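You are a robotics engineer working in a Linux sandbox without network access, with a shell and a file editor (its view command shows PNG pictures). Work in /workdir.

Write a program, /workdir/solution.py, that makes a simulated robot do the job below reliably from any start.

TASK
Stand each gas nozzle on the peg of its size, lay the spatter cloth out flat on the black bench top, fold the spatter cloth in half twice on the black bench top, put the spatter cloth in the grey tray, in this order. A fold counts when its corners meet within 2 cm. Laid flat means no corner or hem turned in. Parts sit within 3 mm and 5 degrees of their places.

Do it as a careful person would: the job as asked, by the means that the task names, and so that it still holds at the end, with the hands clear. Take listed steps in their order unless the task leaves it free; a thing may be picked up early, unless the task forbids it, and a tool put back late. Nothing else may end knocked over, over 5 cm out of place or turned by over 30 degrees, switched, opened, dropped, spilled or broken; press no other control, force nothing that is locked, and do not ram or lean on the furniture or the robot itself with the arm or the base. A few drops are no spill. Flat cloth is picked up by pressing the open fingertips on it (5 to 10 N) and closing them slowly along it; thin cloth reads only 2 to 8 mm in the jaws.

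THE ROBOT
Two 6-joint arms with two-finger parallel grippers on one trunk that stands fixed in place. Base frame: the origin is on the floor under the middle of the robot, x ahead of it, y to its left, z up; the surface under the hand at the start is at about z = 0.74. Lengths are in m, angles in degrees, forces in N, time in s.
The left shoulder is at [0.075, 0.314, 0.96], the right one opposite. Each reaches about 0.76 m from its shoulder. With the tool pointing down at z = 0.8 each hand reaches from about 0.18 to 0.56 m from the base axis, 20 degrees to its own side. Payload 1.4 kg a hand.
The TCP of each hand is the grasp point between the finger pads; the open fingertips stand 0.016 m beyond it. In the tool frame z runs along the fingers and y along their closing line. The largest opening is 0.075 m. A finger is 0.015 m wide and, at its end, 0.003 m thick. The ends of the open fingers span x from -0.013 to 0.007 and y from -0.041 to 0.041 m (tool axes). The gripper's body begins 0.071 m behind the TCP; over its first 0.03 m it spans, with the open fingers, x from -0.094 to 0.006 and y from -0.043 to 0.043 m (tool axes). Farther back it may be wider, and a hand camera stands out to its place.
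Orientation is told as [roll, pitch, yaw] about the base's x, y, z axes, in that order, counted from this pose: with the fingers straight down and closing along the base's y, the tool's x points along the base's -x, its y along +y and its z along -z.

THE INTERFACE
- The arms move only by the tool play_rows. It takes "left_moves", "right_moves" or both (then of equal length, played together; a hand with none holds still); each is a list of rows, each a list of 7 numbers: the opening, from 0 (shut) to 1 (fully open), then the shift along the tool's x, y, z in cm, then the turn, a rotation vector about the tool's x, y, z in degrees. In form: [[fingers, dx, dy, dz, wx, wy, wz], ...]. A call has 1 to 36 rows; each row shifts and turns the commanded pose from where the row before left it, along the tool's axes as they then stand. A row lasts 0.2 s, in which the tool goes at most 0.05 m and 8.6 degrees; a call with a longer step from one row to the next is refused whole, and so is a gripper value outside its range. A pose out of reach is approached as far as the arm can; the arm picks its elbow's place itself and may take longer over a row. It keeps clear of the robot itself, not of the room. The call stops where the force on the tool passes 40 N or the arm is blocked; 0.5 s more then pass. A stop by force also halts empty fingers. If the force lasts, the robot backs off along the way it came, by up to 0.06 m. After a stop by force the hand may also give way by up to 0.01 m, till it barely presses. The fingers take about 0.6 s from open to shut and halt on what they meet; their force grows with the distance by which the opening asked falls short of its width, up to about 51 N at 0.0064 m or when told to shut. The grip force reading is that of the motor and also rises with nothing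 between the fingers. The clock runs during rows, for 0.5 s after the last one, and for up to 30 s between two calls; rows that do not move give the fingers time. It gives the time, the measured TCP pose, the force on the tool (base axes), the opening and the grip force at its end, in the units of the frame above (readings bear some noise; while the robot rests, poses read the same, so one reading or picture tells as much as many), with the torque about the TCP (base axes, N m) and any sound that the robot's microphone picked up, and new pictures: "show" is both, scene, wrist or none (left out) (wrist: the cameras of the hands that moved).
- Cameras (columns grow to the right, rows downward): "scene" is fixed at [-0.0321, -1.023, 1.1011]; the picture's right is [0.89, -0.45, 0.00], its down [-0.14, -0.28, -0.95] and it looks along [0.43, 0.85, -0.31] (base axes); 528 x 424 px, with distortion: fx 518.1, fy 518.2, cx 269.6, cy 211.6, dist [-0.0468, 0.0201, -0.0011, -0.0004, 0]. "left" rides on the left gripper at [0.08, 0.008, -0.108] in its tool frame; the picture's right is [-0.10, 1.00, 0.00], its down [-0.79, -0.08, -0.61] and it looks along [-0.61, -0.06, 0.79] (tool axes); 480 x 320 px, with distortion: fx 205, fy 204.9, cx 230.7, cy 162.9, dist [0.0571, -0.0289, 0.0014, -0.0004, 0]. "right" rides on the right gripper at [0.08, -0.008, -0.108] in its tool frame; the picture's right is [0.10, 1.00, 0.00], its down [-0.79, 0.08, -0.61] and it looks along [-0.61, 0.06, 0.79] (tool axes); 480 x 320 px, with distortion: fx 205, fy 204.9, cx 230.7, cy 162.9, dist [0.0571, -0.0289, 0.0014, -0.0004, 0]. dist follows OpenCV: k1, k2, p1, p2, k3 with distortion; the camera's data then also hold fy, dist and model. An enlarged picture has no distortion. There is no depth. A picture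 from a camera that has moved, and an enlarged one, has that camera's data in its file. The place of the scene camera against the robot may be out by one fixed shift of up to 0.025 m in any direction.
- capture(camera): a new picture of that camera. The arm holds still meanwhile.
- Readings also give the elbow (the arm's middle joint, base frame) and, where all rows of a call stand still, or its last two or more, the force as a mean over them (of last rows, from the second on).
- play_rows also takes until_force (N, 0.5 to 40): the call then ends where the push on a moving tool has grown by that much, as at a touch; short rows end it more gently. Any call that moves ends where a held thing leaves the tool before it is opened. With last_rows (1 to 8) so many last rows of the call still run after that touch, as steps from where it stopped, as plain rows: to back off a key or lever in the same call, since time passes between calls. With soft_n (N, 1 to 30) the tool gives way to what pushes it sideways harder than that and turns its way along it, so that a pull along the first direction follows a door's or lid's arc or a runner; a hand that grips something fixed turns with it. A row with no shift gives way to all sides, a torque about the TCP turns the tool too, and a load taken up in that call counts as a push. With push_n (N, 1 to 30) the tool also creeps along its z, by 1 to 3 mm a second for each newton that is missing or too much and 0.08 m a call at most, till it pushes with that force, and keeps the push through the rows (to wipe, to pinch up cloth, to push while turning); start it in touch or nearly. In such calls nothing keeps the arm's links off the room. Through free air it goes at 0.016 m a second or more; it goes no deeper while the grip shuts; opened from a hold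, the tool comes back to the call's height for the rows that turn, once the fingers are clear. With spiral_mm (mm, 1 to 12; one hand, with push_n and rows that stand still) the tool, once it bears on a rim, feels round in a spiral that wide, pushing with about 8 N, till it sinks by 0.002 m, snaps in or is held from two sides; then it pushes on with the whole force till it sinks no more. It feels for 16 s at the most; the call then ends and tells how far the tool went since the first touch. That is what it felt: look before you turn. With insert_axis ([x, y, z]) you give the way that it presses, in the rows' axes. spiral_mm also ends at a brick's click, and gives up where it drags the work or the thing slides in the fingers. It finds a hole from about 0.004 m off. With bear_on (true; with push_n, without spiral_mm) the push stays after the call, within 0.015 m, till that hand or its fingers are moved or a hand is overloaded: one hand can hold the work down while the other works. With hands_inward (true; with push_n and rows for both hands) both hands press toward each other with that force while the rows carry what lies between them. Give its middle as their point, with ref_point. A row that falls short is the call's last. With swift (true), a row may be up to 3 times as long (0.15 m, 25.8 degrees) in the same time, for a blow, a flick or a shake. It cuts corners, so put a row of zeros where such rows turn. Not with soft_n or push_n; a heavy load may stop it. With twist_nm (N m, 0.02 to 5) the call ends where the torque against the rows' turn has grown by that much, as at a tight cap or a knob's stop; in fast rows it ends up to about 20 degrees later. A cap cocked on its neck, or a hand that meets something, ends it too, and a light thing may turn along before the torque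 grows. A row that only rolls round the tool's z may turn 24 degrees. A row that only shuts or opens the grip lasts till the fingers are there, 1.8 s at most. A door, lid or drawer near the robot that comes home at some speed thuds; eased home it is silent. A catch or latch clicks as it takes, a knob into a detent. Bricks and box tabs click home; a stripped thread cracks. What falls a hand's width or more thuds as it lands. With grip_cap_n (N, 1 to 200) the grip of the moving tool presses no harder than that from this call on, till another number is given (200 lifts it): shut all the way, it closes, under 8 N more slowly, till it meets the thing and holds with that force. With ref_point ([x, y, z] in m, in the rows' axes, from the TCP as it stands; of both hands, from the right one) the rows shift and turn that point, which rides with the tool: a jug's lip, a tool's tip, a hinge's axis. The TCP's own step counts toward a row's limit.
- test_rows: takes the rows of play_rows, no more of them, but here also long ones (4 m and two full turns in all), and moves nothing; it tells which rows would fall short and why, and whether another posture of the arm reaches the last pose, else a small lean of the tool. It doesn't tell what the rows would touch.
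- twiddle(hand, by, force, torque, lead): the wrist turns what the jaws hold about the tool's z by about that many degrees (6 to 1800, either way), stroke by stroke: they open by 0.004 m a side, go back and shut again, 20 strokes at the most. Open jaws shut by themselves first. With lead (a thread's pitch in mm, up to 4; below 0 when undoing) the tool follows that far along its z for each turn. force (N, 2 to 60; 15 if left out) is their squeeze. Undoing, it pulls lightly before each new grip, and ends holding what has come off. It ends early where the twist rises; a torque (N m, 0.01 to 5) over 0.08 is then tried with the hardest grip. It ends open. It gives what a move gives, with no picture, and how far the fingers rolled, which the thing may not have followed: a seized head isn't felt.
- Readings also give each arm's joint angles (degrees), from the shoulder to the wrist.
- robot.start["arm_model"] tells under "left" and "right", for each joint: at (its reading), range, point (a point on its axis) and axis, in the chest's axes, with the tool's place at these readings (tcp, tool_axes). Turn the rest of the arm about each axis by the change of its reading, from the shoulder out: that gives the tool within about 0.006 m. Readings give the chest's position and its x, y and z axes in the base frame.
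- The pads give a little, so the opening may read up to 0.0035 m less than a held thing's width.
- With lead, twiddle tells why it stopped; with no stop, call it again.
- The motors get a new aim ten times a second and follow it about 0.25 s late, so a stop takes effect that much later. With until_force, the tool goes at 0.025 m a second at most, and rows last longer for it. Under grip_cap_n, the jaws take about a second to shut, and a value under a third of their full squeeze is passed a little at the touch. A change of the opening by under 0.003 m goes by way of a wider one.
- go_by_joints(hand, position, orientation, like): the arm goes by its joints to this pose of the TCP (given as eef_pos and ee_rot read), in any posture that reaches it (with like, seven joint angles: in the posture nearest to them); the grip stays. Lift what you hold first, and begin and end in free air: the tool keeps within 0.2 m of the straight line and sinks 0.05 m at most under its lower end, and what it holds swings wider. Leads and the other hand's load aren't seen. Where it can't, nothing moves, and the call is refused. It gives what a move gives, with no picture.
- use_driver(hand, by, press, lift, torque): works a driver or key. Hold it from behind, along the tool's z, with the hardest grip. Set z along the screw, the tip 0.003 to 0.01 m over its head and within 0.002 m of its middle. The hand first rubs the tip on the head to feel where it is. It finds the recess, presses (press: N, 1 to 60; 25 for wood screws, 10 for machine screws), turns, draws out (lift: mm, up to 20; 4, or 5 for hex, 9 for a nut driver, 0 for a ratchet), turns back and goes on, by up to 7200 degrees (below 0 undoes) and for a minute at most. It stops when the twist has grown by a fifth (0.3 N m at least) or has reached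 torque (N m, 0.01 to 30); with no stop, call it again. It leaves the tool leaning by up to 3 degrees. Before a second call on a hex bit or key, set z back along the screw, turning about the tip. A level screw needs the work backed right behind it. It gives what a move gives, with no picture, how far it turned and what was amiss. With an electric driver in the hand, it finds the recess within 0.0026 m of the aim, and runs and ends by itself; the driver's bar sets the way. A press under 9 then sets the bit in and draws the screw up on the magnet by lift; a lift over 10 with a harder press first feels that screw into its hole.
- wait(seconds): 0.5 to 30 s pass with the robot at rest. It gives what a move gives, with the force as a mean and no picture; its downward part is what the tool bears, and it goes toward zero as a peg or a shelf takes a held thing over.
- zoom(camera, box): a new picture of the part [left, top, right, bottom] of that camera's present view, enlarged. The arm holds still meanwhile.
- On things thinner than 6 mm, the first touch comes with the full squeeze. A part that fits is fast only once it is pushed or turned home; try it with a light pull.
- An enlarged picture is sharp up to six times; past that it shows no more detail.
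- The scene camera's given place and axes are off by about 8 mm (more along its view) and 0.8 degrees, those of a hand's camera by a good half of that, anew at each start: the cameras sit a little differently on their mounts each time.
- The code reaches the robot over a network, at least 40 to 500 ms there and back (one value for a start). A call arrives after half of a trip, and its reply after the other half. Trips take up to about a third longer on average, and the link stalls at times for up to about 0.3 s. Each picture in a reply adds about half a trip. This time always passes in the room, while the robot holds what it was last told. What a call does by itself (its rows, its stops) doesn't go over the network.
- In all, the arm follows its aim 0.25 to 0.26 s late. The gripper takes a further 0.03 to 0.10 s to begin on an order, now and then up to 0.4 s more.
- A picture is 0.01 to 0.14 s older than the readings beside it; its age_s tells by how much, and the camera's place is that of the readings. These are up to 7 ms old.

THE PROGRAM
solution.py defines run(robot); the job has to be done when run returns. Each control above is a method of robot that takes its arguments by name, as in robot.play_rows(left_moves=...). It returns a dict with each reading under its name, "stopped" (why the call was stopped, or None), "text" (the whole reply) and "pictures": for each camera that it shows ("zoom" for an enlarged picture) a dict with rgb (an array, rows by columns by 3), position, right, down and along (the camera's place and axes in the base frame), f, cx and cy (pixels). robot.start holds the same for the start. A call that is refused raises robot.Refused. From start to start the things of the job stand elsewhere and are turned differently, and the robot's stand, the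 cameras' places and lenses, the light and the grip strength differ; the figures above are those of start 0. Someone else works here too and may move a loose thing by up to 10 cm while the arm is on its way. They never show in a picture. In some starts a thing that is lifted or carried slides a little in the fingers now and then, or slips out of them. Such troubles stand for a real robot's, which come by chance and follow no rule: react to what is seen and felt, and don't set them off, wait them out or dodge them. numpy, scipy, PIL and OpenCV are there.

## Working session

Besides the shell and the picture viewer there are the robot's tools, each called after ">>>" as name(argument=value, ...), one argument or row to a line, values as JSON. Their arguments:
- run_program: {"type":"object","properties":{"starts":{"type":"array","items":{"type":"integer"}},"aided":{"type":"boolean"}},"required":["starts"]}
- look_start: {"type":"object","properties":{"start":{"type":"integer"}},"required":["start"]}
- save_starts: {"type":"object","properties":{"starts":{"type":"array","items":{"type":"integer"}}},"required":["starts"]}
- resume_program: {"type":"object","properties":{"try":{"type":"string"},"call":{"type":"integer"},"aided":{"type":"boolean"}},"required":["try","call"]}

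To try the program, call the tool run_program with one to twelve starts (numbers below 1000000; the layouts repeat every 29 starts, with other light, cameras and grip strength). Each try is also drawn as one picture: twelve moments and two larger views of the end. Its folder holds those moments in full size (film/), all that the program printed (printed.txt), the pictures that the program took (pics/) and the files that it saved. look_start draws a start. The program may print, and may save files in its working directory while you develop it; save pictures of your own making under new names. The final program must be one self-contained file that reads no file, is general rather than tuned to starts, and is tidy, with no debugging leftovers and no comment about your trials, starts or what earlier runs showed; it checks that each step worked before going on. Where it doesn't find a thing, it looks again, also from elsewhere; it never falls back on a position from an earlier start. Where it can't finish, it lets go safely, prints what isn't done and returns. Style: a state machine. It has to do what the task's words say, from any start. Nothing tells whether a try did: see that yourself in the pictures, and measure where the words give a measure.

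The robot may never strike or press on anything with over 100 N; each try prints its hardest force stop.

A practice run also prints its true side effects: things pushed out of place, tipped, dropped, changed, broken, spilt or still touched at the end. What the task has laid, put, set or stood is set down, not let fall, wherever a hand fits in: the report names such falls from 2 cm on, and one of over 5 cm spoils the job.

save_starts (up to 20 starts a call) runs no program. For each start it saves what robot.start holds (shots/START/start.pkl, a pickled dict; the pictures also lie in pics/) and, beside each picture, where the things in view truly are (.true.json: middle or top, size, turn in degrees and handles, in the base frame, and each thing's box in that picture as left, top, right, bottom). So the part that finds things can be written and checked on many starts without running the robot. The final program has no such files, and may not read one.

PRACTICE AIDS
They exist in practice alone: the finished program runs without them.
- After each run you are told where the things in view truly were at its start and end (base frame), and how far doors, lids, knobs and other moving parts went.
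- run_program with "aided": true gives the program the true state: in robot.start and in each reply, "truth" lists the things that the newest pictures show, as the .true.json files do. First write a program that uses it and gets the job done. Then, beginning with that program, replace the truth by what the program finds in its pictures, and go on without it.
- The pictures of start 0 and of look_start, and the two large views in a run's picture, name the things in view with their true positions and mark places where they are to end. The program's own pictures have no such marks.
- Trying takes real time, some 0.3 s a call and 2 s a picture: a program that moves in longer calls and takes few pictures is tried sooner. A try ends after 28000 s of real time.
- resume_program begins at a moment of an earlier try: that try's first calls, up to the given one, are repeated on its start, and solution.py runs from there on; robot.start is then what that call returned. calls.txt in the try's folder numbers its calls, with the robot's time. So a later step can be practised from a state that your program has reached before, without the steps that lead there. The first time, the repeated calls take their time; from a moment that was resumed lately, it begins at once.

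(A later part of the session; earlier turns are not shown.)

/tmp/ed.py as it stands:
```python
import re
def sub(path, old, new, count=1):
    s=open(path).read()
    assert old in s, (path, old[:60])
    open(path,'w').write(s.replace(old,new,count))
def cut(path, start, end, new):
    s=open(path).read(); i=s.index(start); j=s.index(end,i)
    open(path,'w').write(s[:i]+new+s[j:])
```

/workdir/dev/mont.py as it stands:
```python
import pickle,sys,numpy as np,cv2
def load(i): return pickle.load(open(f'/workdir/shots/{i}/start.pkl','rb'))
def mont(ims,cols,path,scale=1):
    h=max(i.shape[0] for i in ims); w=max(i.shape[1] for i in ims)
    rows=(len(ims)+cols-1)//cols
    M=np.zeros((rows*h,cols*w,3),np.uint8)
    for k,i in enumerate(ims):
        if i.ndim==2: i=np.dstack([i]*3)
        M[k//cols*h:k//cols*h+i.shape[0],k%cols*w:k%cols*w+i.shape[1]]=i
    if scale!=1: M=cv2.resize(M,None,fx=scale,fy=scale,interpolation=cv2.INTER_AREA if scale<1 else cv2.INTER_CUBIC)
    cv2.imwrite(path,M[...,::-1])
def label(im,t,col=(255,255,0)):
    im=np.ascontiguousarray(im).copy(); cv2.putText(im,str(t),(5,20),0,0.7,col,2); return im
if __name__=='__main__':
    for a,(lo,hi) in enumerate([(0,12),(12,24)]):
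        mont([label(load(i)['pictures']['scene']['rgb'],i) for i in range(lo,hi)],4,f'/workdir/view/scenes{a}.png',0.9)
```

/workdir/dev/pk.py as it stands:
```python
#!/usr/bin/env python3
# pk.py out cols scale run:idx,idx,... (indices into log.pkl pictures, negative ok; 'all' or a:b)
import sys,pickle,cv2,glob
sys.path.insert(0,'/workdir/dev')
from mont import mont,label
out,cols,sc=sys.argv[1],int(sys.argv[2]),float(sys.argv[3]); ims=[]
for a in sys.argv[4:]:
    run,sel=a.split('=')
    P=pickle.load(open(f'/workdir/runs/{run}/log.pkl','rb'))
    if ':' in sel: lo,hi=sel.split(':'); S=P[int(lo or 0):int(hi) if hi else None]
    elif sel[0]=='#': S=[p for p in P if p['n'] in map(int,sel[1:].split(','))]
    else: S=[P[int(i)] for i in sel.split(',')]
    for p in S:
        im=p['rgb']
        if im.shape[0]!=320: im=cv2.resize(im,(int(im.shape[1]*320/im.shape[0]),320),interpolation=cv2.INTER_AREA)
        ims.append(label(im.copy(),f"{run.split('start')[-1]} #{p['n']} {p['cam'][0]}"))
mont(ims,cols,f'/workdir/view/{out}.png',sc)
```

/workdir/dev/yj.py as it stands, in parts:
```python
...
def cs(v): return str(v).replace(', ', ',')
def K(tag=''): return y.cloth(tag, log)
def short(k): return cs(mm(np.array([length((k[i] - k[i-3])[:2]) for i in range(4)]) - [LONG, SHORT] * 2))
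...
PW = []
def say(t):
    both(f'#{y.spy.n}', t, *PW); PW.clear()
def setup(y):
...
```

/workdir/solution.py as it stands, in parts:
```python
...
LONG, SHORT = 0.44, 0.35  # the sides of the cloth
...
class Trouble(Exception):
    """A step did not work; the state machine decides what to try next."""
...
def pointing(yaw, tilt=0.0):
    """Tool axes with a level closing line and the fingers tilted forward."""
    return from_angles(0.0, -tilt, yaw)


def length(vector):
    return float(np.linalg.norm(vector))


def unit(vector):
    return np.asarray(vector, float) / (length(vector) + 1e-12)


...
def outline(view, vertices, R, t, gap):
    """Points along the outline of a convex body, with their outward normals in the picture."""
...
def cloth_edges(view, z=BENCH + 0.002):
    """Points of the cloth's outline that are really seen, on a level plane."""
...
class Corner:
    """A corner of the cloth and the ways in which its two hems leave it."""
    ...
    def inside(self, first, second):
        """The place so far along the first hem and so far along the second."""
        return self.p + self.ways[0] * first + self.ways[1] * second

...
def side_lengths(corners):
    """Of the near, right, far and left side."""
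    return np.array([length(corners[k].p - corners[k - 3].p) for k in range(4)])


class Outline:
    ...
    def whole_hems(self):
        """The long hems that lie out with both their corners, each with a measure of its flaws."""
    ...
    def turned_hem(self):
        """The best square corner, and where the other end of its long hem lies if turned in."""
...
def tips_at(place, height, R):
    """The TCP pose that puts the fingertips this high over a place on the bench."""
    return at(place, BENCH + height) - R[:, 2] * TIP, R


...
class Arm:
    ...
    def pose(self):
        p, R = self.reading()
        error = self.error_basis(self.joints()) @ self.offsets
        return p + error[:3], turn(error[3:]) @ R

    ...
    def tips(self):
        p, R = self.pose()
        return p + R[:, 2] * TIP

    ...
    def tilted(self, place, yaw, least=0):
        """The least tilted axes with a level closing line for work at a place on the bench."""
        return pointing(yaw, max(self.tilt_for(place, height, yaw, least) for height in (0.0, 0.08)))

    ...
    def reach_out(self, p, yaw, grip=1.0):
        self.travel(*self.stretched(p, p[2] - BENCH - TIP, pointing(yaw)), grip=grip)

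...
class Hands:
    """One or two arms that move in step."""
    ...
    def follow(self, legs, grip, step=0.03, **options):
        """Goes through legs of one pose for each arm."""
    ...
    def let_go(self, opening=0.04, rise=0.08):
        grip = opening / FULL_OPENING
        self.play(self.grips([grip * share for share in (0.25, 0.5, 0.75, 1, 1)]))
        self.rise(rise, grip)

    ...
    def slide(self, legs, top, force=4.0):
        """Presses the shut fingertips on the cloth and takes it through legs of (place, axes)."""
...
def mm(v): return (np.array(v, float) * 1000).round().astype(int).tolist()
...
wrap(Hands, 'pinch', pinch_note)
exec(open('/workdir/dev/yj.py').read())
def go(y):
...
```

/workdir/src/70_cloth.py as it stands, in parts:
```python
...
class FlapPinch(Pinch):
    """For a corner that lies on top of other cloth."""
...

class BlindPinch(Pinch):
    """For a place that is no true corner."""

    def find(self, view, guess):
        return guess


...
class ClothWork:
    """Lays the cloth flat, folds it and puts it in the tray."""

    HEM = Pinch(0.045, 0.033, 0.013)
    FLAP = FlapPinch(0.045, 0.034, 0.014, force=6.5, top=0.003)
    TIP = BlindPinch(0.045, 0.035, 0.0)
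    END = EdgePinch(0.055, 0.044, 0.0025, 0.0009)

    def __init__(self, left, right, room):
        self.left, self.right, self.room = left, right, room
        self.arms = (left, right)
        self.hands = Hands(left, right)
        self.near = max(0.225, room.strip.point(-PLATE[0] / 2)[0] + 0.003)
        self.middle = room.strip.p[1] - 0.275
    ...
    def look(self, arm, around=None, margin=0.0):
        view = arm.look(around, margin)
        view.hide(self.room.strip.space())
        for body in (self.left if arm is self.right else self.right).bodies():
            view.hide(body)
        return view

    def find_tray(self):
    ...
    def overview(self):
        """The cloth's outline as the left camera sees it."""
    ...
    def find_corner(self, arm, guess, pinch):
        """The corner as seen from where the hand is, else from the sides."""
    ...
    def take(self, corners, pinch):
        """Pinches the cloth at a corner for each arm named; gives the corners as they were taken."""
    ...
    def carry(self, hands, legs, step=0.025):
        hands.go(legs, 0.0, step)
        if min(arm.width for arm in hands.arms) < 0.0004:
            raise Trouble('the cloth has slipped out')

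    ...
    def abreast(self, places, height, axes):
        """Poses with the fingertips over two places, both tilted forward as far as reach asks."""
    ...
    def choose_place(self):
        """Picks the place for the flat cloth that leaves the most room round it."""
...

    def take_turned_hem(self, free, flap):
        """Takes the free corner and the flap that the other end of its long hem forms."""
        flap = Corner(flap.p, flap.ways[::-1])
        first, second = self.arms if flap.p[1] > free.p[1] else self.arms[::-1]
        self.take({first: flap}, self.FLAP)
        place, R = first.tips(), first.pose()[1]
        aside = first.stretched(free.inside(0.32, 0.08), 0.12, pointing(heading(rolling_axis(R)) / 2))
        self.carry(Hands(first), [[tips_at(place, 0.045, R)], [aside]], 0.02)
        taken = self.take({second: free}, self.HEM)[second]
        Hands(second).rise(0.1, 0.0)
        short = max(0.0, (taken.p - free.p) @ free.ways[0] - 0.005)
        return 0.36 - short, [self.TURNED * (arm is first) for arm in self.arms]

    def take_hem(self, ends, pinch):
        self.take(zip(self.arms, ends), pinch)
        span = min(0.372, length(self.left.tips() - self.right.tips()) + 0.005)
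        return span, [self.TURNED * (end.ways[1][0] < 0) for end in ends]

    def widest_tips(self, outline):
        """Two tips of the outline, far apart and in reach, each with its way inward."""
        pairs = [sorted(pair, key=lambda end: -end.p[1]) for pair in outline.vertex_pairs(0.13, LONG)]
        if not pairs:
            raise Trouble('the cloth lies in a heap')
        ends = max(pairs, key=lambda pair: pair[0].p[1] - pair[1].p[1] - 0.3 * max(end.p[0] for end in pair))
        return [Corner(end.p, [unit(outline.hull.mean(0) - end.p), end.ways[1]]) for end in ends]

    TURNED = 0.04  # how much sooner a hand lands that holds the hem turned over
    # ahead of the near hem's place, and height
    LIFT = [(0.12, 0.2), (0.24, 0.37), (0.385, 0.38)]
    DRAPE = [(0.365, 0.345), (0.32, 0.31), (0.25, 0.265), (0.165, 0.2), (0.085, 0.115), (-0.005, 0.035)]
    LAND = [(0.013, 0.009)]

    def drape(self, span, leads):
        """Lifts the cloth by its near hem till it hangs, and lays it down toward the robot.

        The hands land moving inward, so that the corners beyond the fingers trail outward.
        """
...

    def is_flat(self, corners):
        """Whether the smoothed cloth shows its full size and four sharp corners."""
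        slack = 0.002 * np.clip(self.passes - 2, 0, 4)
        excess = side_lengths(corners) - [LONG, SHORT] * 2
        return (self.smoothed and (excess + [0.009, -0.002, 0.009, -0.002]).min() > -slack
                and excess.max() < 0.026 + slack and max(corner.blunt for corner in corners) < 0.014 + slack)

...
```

View /workdir/runs/080_start2/film.png

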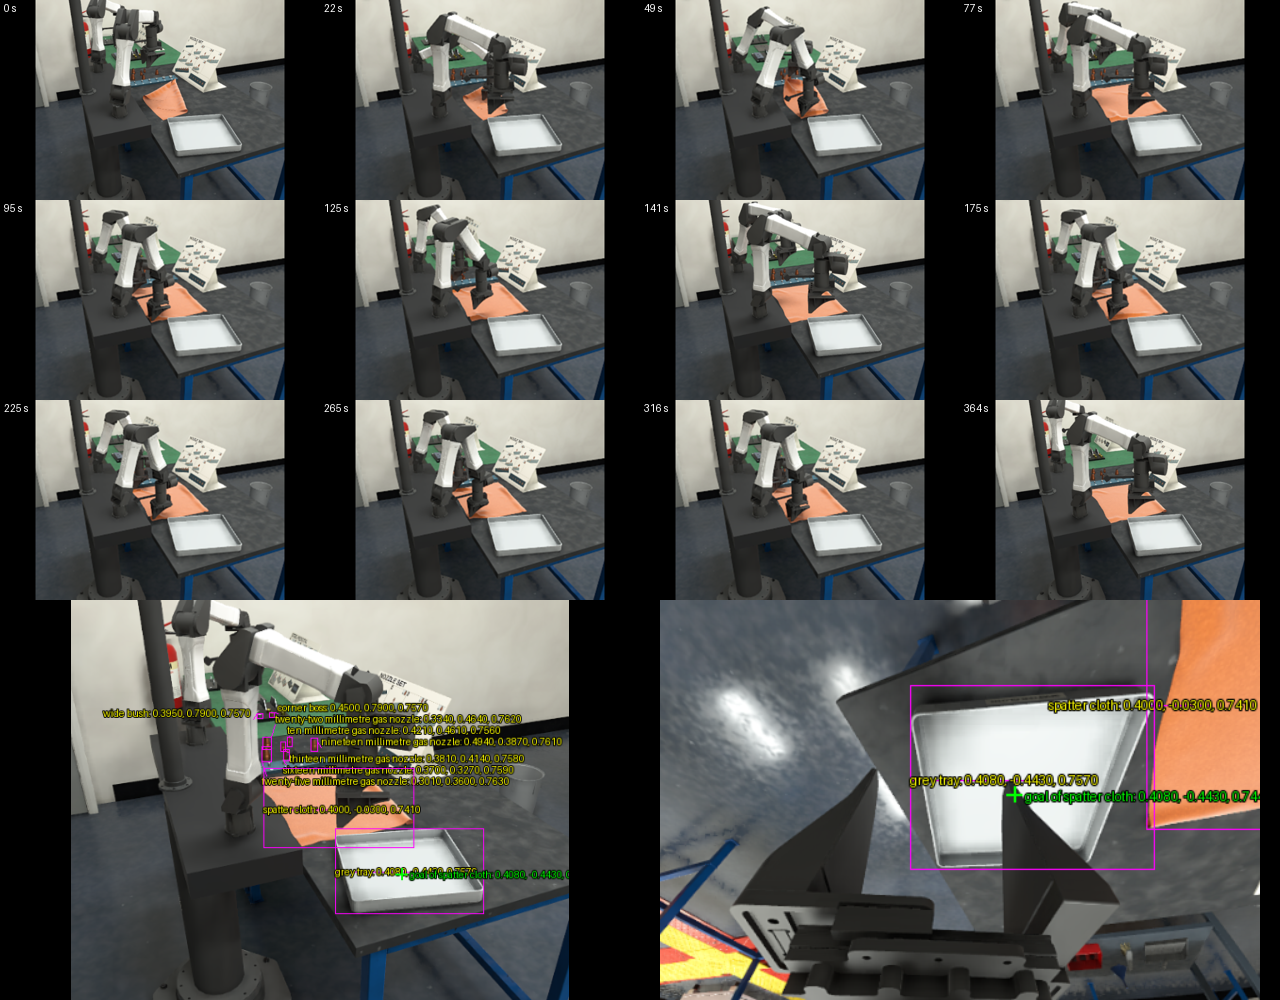

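```bash
cd /workdir; for s in 5 17 15 28; do echo == $s; grep "capture\|zoom\|pinch\|corners\|FREE" runs/080_start$s/log.txt | head -24 | sed 's/t=[0-9.]* //; s/capture {.camera.: //; s/zoom {.camera.: /z/; s/, .box.*//' | tr -d "' }" | tr '\n' ' ' | cut -c1-620; echo; done
```

```text
== 5
#1left #2right #4right #7left #8scene corners[[424,-73,744],[306,-252,741],[343,-124,742],[654,153,765]] #10zleft #18pinch[(l,2.7)] #21zright #23zright #25zright #27zright #27FREETraceback(mostrecentcalllast): corners[arm]=self.find_corner(arm,corners[arm],pinch) #33left #35left #37left #39left #40scene corners[[302,36,760],[284,-80,741],[330,22,743],[547,160,764]] #42zleft #43zright #51pinch[(l,2.7),(r,2.7)] #60left 

== 17
#1left #2right #4right #7left #8scene corners[[367,-79,744],[246,-255,741],[285,-128,742],[602,142,765]] #10zleft #18pinch[(l,2.8)] #21zright #23zright #25zright #27zright #27FREETraceback(mostrecentcalllast): corners[arm]=self.find_corner(arm,corners[arm],pinch) #33left #36left #38left #40left #41scene corners[[245,28,751],[204,-72,741],[270,38,742],[505,141,762]] #43zleft #44zright #57pinch[(l,3.6),(r,2.0)] #66left 

== 15
#1left #2right #5left #7left #9left #11left #13left #16right #18right #20right #22right #24right #27left #28scene corners[[315,-76,745],[214,-270,744],[239,-135,742],[515,175,766]] #30zleft #36pinch[(l,2.3)] #39zright #52pinch[(r,0.0)] #56zright #69pinch[(r,0.0)] #73zright #88pinch[(r,0.0)] #90FREETraceback(mostrecentcalllast): 

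== 28
#1left #2right #5right #8left #10left #11scene corners[[466,-20,744],[397,-228,745],[397,-90,742],[623,258,764]] #13zleft #14zright #23pinch[(l,3.4),(r,1.8)] #32left #34left #35scene corners[[345,84,742],[317,-93,741],[560,-86,742],[584,149,741]] #37zright #39zright #41zright #43zright #43FREETraceback(mostrecentcalllast): corners[arm]=self.find_corner(arm,corners[arm],pinch) #46left #48left #49scene corners[[345,84,742],[317,-93,741],[560,-86,742],[584,149,741]] 
```

```bash
cd /workdir; python dev/pk.py a 5 0.8 '080_start5=#7,10,21,23' '080_start17=#10' '080_start15=#13,27,39,56,73' '080_start28=#8,10,11,13,14'
```

```text
(no output)
```

View /workdir/view/a.png

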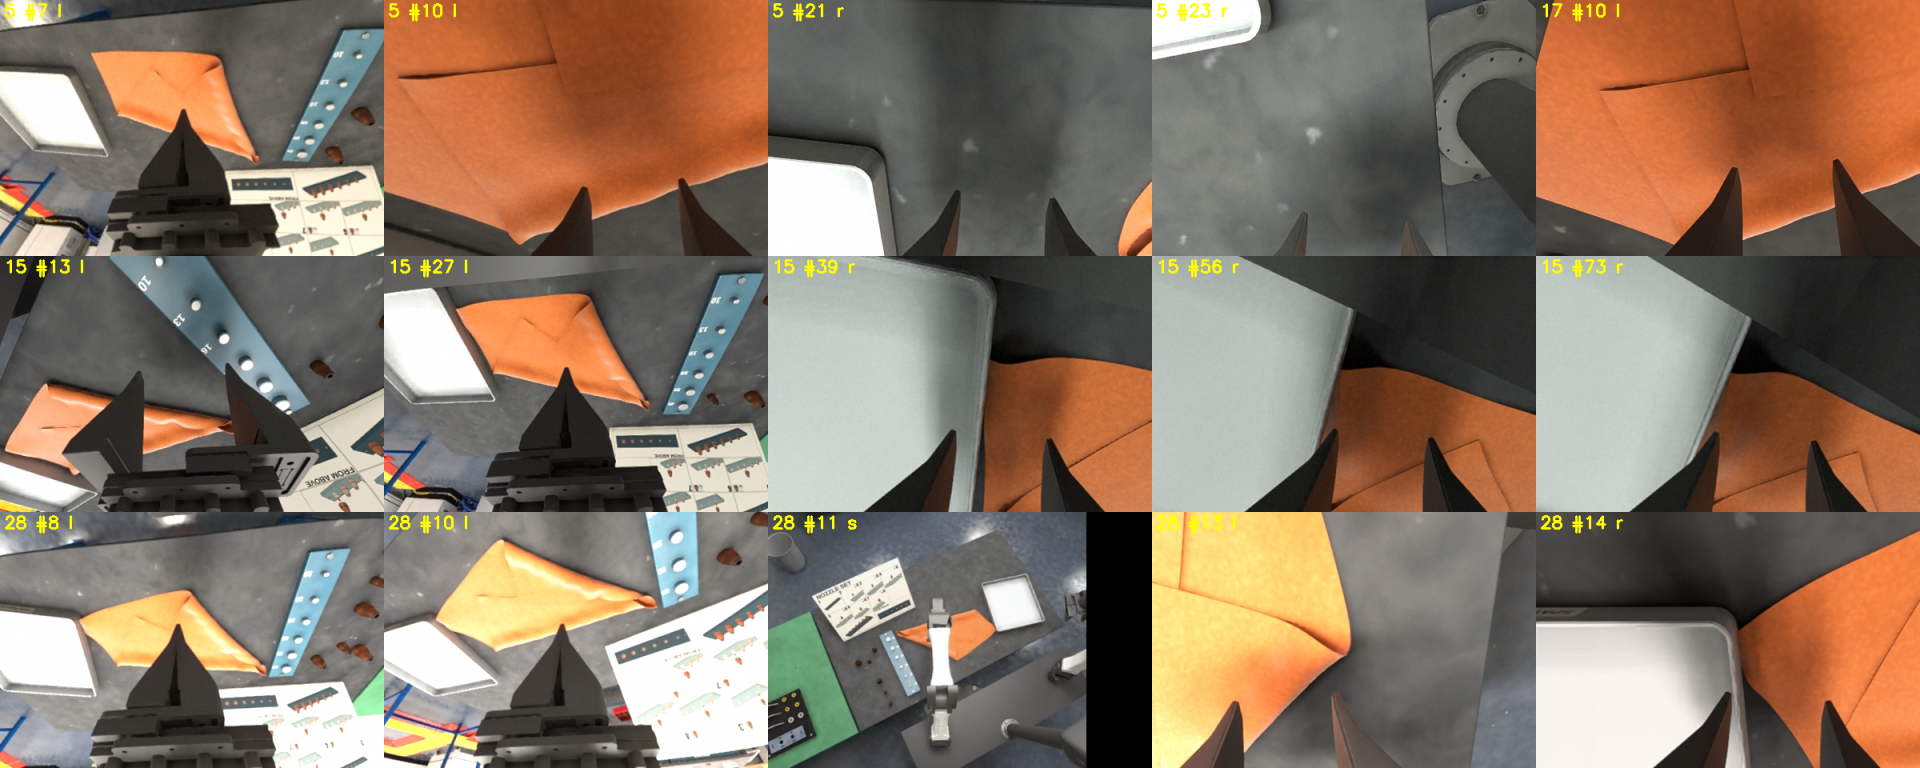

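```bash
cd /workdir; cat > /tmp/e3.py <<'E'
exec(open('/tmp/ed.py').read())
C='/workdir/src/70_cloth.py'
sub(C,"    FLAP = FlapPinch(0.045, 0.034, 0.014, force=6.5, top=0.003)\n","    FLAPS = [FlapPinch(0.045, 0.031, inward, top=0.003) for inward in (0.011, 0.038, 0.011)]\n")
sub(C,'''class BlindPinch(Pinch):''','''class HemPinch(Pinch):
    """For a corner that may be rolled in."""

    def find(self, view, guess):
        return super().find(view, guess) or guess


class BlindPinch(Pinch):''')
cut(C,"    def take_turned_hem(","        aside = first.stretched",'''    def take_flap(self, arm, flap, other, free):
        """Pinches the flap, and tugs at it while the other hand watches that the free corner stays."""
        outward = unit(free.p - flap.p)
        other.reach_out([max(free.p[0], 0.26), free.p[1] + 0.07 * other.side, 0.9], 0, 0.6)

        def extent():
            return (cloth_edges(self.look(other)) @ outward).max(initial=-1.0)

        for pinch in self.FLAPS:
            flap = self.take({arm: flap}, pinch)[arm]
            place, R, before = arm.tips()[:2], arm.pose()[1], extent()
            self.carry(Hands(arm), [[tips_at(place, 0.03, R)], [tips_at(place - outward * 0.03, 0.05, R)]], 0.015)
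            self.note = before - extent()
            if self.note < 0.012:
                return
            self.carry(Hands(arm), [[tips_at(place, height, R)] for height in (0.03, 0.012)], 0.015)
            Hands(arm).let_go(pinch.opening, 0.06)
        raise Trouble('the flap does not come up by itself')

    def take_turned_hem(self, free, flap):
        """Takes the free corner and the flap that the other end of its long hem forms."""
        first, second = self.arms if flap.p[1] > free.p[1] else self.arms[::-1]
        self.take_flap(first, Corner(flap.p, flap.ways[::-1]), second, free)
        R = first.pose()[1]
''')
sub(C,"self.carry(Hands(first), [[tips_at(place, 0.045, R)], [aside]], 0.02)","self.carry(Hands(first), [[aside]], 0.02)")
cut(C,"    LIFT = [","    def is_flat(",'''    LIFT = [(0.12, 0.2), (0.22, 0.34), (0.35, 0.34), (0.35, 0.31)]
    DRAPE = [(0.26, 0.265), (0.17, 0.2), (0.09, 0.115), (-0.005, 0.035)]
    LAND = [(0.013, 0.009)]

    def spread(self, path, span, leads=(0.0, 0.0)):
        """Legs that hold a long hem out across the cloth's place."""
        return [self.abreast([(self.near + x + lead * (height < 0.2), self.middle + arm.side * span / 2)
                              for arm, lead in zip(self.arms, leads)], height, [pointing(0)] * 2)
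                for x, height in path]

    def lift(self, path, span, leads=(0.0, 0.0)):
        """Lifts the hem that the hands hold; gives the span that the cloth allows."""
        self.hands.follow(self.spread(path[:1], span, leads), 0.0)
        allowed = length(self.left.tips() - self.right.tips())
        if allowed < span - 0.02:
            span = allowed - 0.01
        self.carry(self.hands, self.spread(path[1:], span, leads), 0.03)
        return span

    def drape(self, span, leads):
        """Lifts the cloth by its near hem till it hangs, and lays it down toward the robot.

        The hands land moving inward, so that the corners beyond the fingers trail outward.
        """
        span = self.lift(self.LIFT, span, leads)
        self.carry(self.hands, self.spread(self.DRAPE, span, leads), 0.022)
        self.carry(self.hands, self.spread(self.LAND, span - 0.02, leads), 0.01)
        self.hands.let_go(0.045, 0.07)

    def smooth(self, out, beyond, draw):
        """Presses on both corners of the hem just laid and draws them outward and apart."""
        corners = []
        for arm in self.arms:
            guess = Corner(arm.tips()[:2] + [out * beyond, 0.025 * arm.side],
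                           [np.array([0.0, -arm.side]), np.array([-out, 0.0])])
            corners.append(self.find_corner(arm, guess, self.HEM))
        starts = [corner.inside(0.013, 0.016) for corner in corners]
        pull = np.clip((LONG - length(corners[0].p - corners[1].p)) / 2, 0, 0.04) + 0.01
        ends = [start + unit(starts[0] - starts[1]) * pull * arm.side + [out * draw, 0]
                for arm, start in zip(self.arms, starts)]
        axes = [arm.tilted(end, 0) if out > 0 else pointing(0) for arm, end in zip(self.arms, ends)]
        self.hands.slide([[(start + (end - start) * share, R) for start, end, R in zip(starts, ends, axes)]
                          for share in np.linspace(0, 1, 3 + int(draw / 0.03))], 0.0015, 3.0)

    def tidy(self, ends, out, depth, free, path, draw):
        """Lifts a long hem a little, so that it falls open, and lays it in its place."""
        span, _ = self.take_hem(ends, HemPinch(0.045, 0.033, depth))
        span = self.lift(path[:2], span)
        self.carry(self.hands, self.spread(path[2:], span - 0.02), 0.01)
        self.hands.let_go(0.045, 0.07)
        self.smooth(out, free + 0.005, draw)

    def lay_flat(self, outline, open_side=None):
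        """One pass of hanging the cloth by a long hem and laying it down.

        The near hem is tried first; of a folded cloth, the hem on its open side is taken.
        """
        self.choose_place()
        liked = np.array([-0.2, 0]) if open_side is None else open_side
        hems = [(flaw + ends[0].ways[1] @ liked, ends) for flaw, ends in outline.whole_hems()]
        turned = outline.turned_hem()
        self.passes, self.smoothed = self.passes + 1, False
        if hems:
            span, leads = self.take_hem(min(hems, key=lambda hem: hem[0])[1], self.HEM)
        elif turned and self.seek_flaps:
            self.seek_flaps = False
            span, leads = self.take_turned_hem(*turned)
        else:
            span, leads = self.take_hem(self.widest_tips(outline), self.TIP)
        self.seek_flaps = True
        self.drape(span, leads)

''')
E
python /tmp/e3.py
cat > dev/y23.py <<'E'
exec(open('/workdir/dev/yj.py').read())
STARTS = [0,1,2,3,5,6,10,13,14,16,17,21]
def go(y):
    i = STARTS.index(y.k); J = setup(y); J.find_tray(); C = J.cloth; V = 'PQR'[i % 3]
    C.LIFT = [(0.12, 0.2), (0.24, 0.37), (0.385, 0.38)]
    C.DRAPE = [(0.365, 0.345), (0.32, 0.31), (0.25, 0.265), (0.165, 0.2), (0.085, 0.115), (-0.005, 0.035)]
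    def see(tag):
        o = C.overview(); c = o.corners(); k = K(tag)
        say(f'{tag} L{short(k)} s{cs(mm(side_lengths(c)))}b{max(mm([q.blunt for q in c]))} x{cs(mm(k[:, 0] - C.near))}'); return o, c
    def near(c): C.tidy(c[:2], -1, .013, .015, [(.04, .11), (-.005, .035), (.013, .009)], .012)
    def far(c):
        E = .335; f = .02; d = f + .02; v = d + f; ends = [c[3], c[2]]
        if V == 'P': C.tidy(ends, 1, d, v, [(E - v, v + .02), (E - 1.4 * v, .65 * v + .01), (E - 1.8 * v, .009)], .8 * v + .012)
        if V == 'Q': C.tidy(ends, 1, d, v, [(E - .005, v + .02), (E - .5 * v, .65 * v + .01), (E - v + .01, .009)], .012)
        if V == 'R': C.tidy(ends, 1, d, v, [(E - v, .05), (E - v - .005, .04), (E - v - .025, .009)], .035)
    o = C.overview(); C.lay_flat(o); PW.append(f'tug{mm(C.note)}'); o, c = see('D')
    near(c); o, c = see('N')
    for cycle in range(2):
        far(c); o, c = see(V)
        if V == 'Q': near(c); o, c = see('N')
        if cycle == 0:
            span, leads = C.take_hem(c[:2], HemPinch(.045, .033, .013)); C.drape(span, leads); o, c = see('D')
E
dev/y.sh dev/y23.py; python dev/lint.py solution.py
```

```text
attr read 2568
name setup 2571
name K 2575
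name PW 2583
attr L 2546
attr L 2544
attr L 2544
attr L 2547
attr L 2547
name cs 2576
name cs 2576
global setup go
global PW go
global K see
global say see
global short see
global cs see
```

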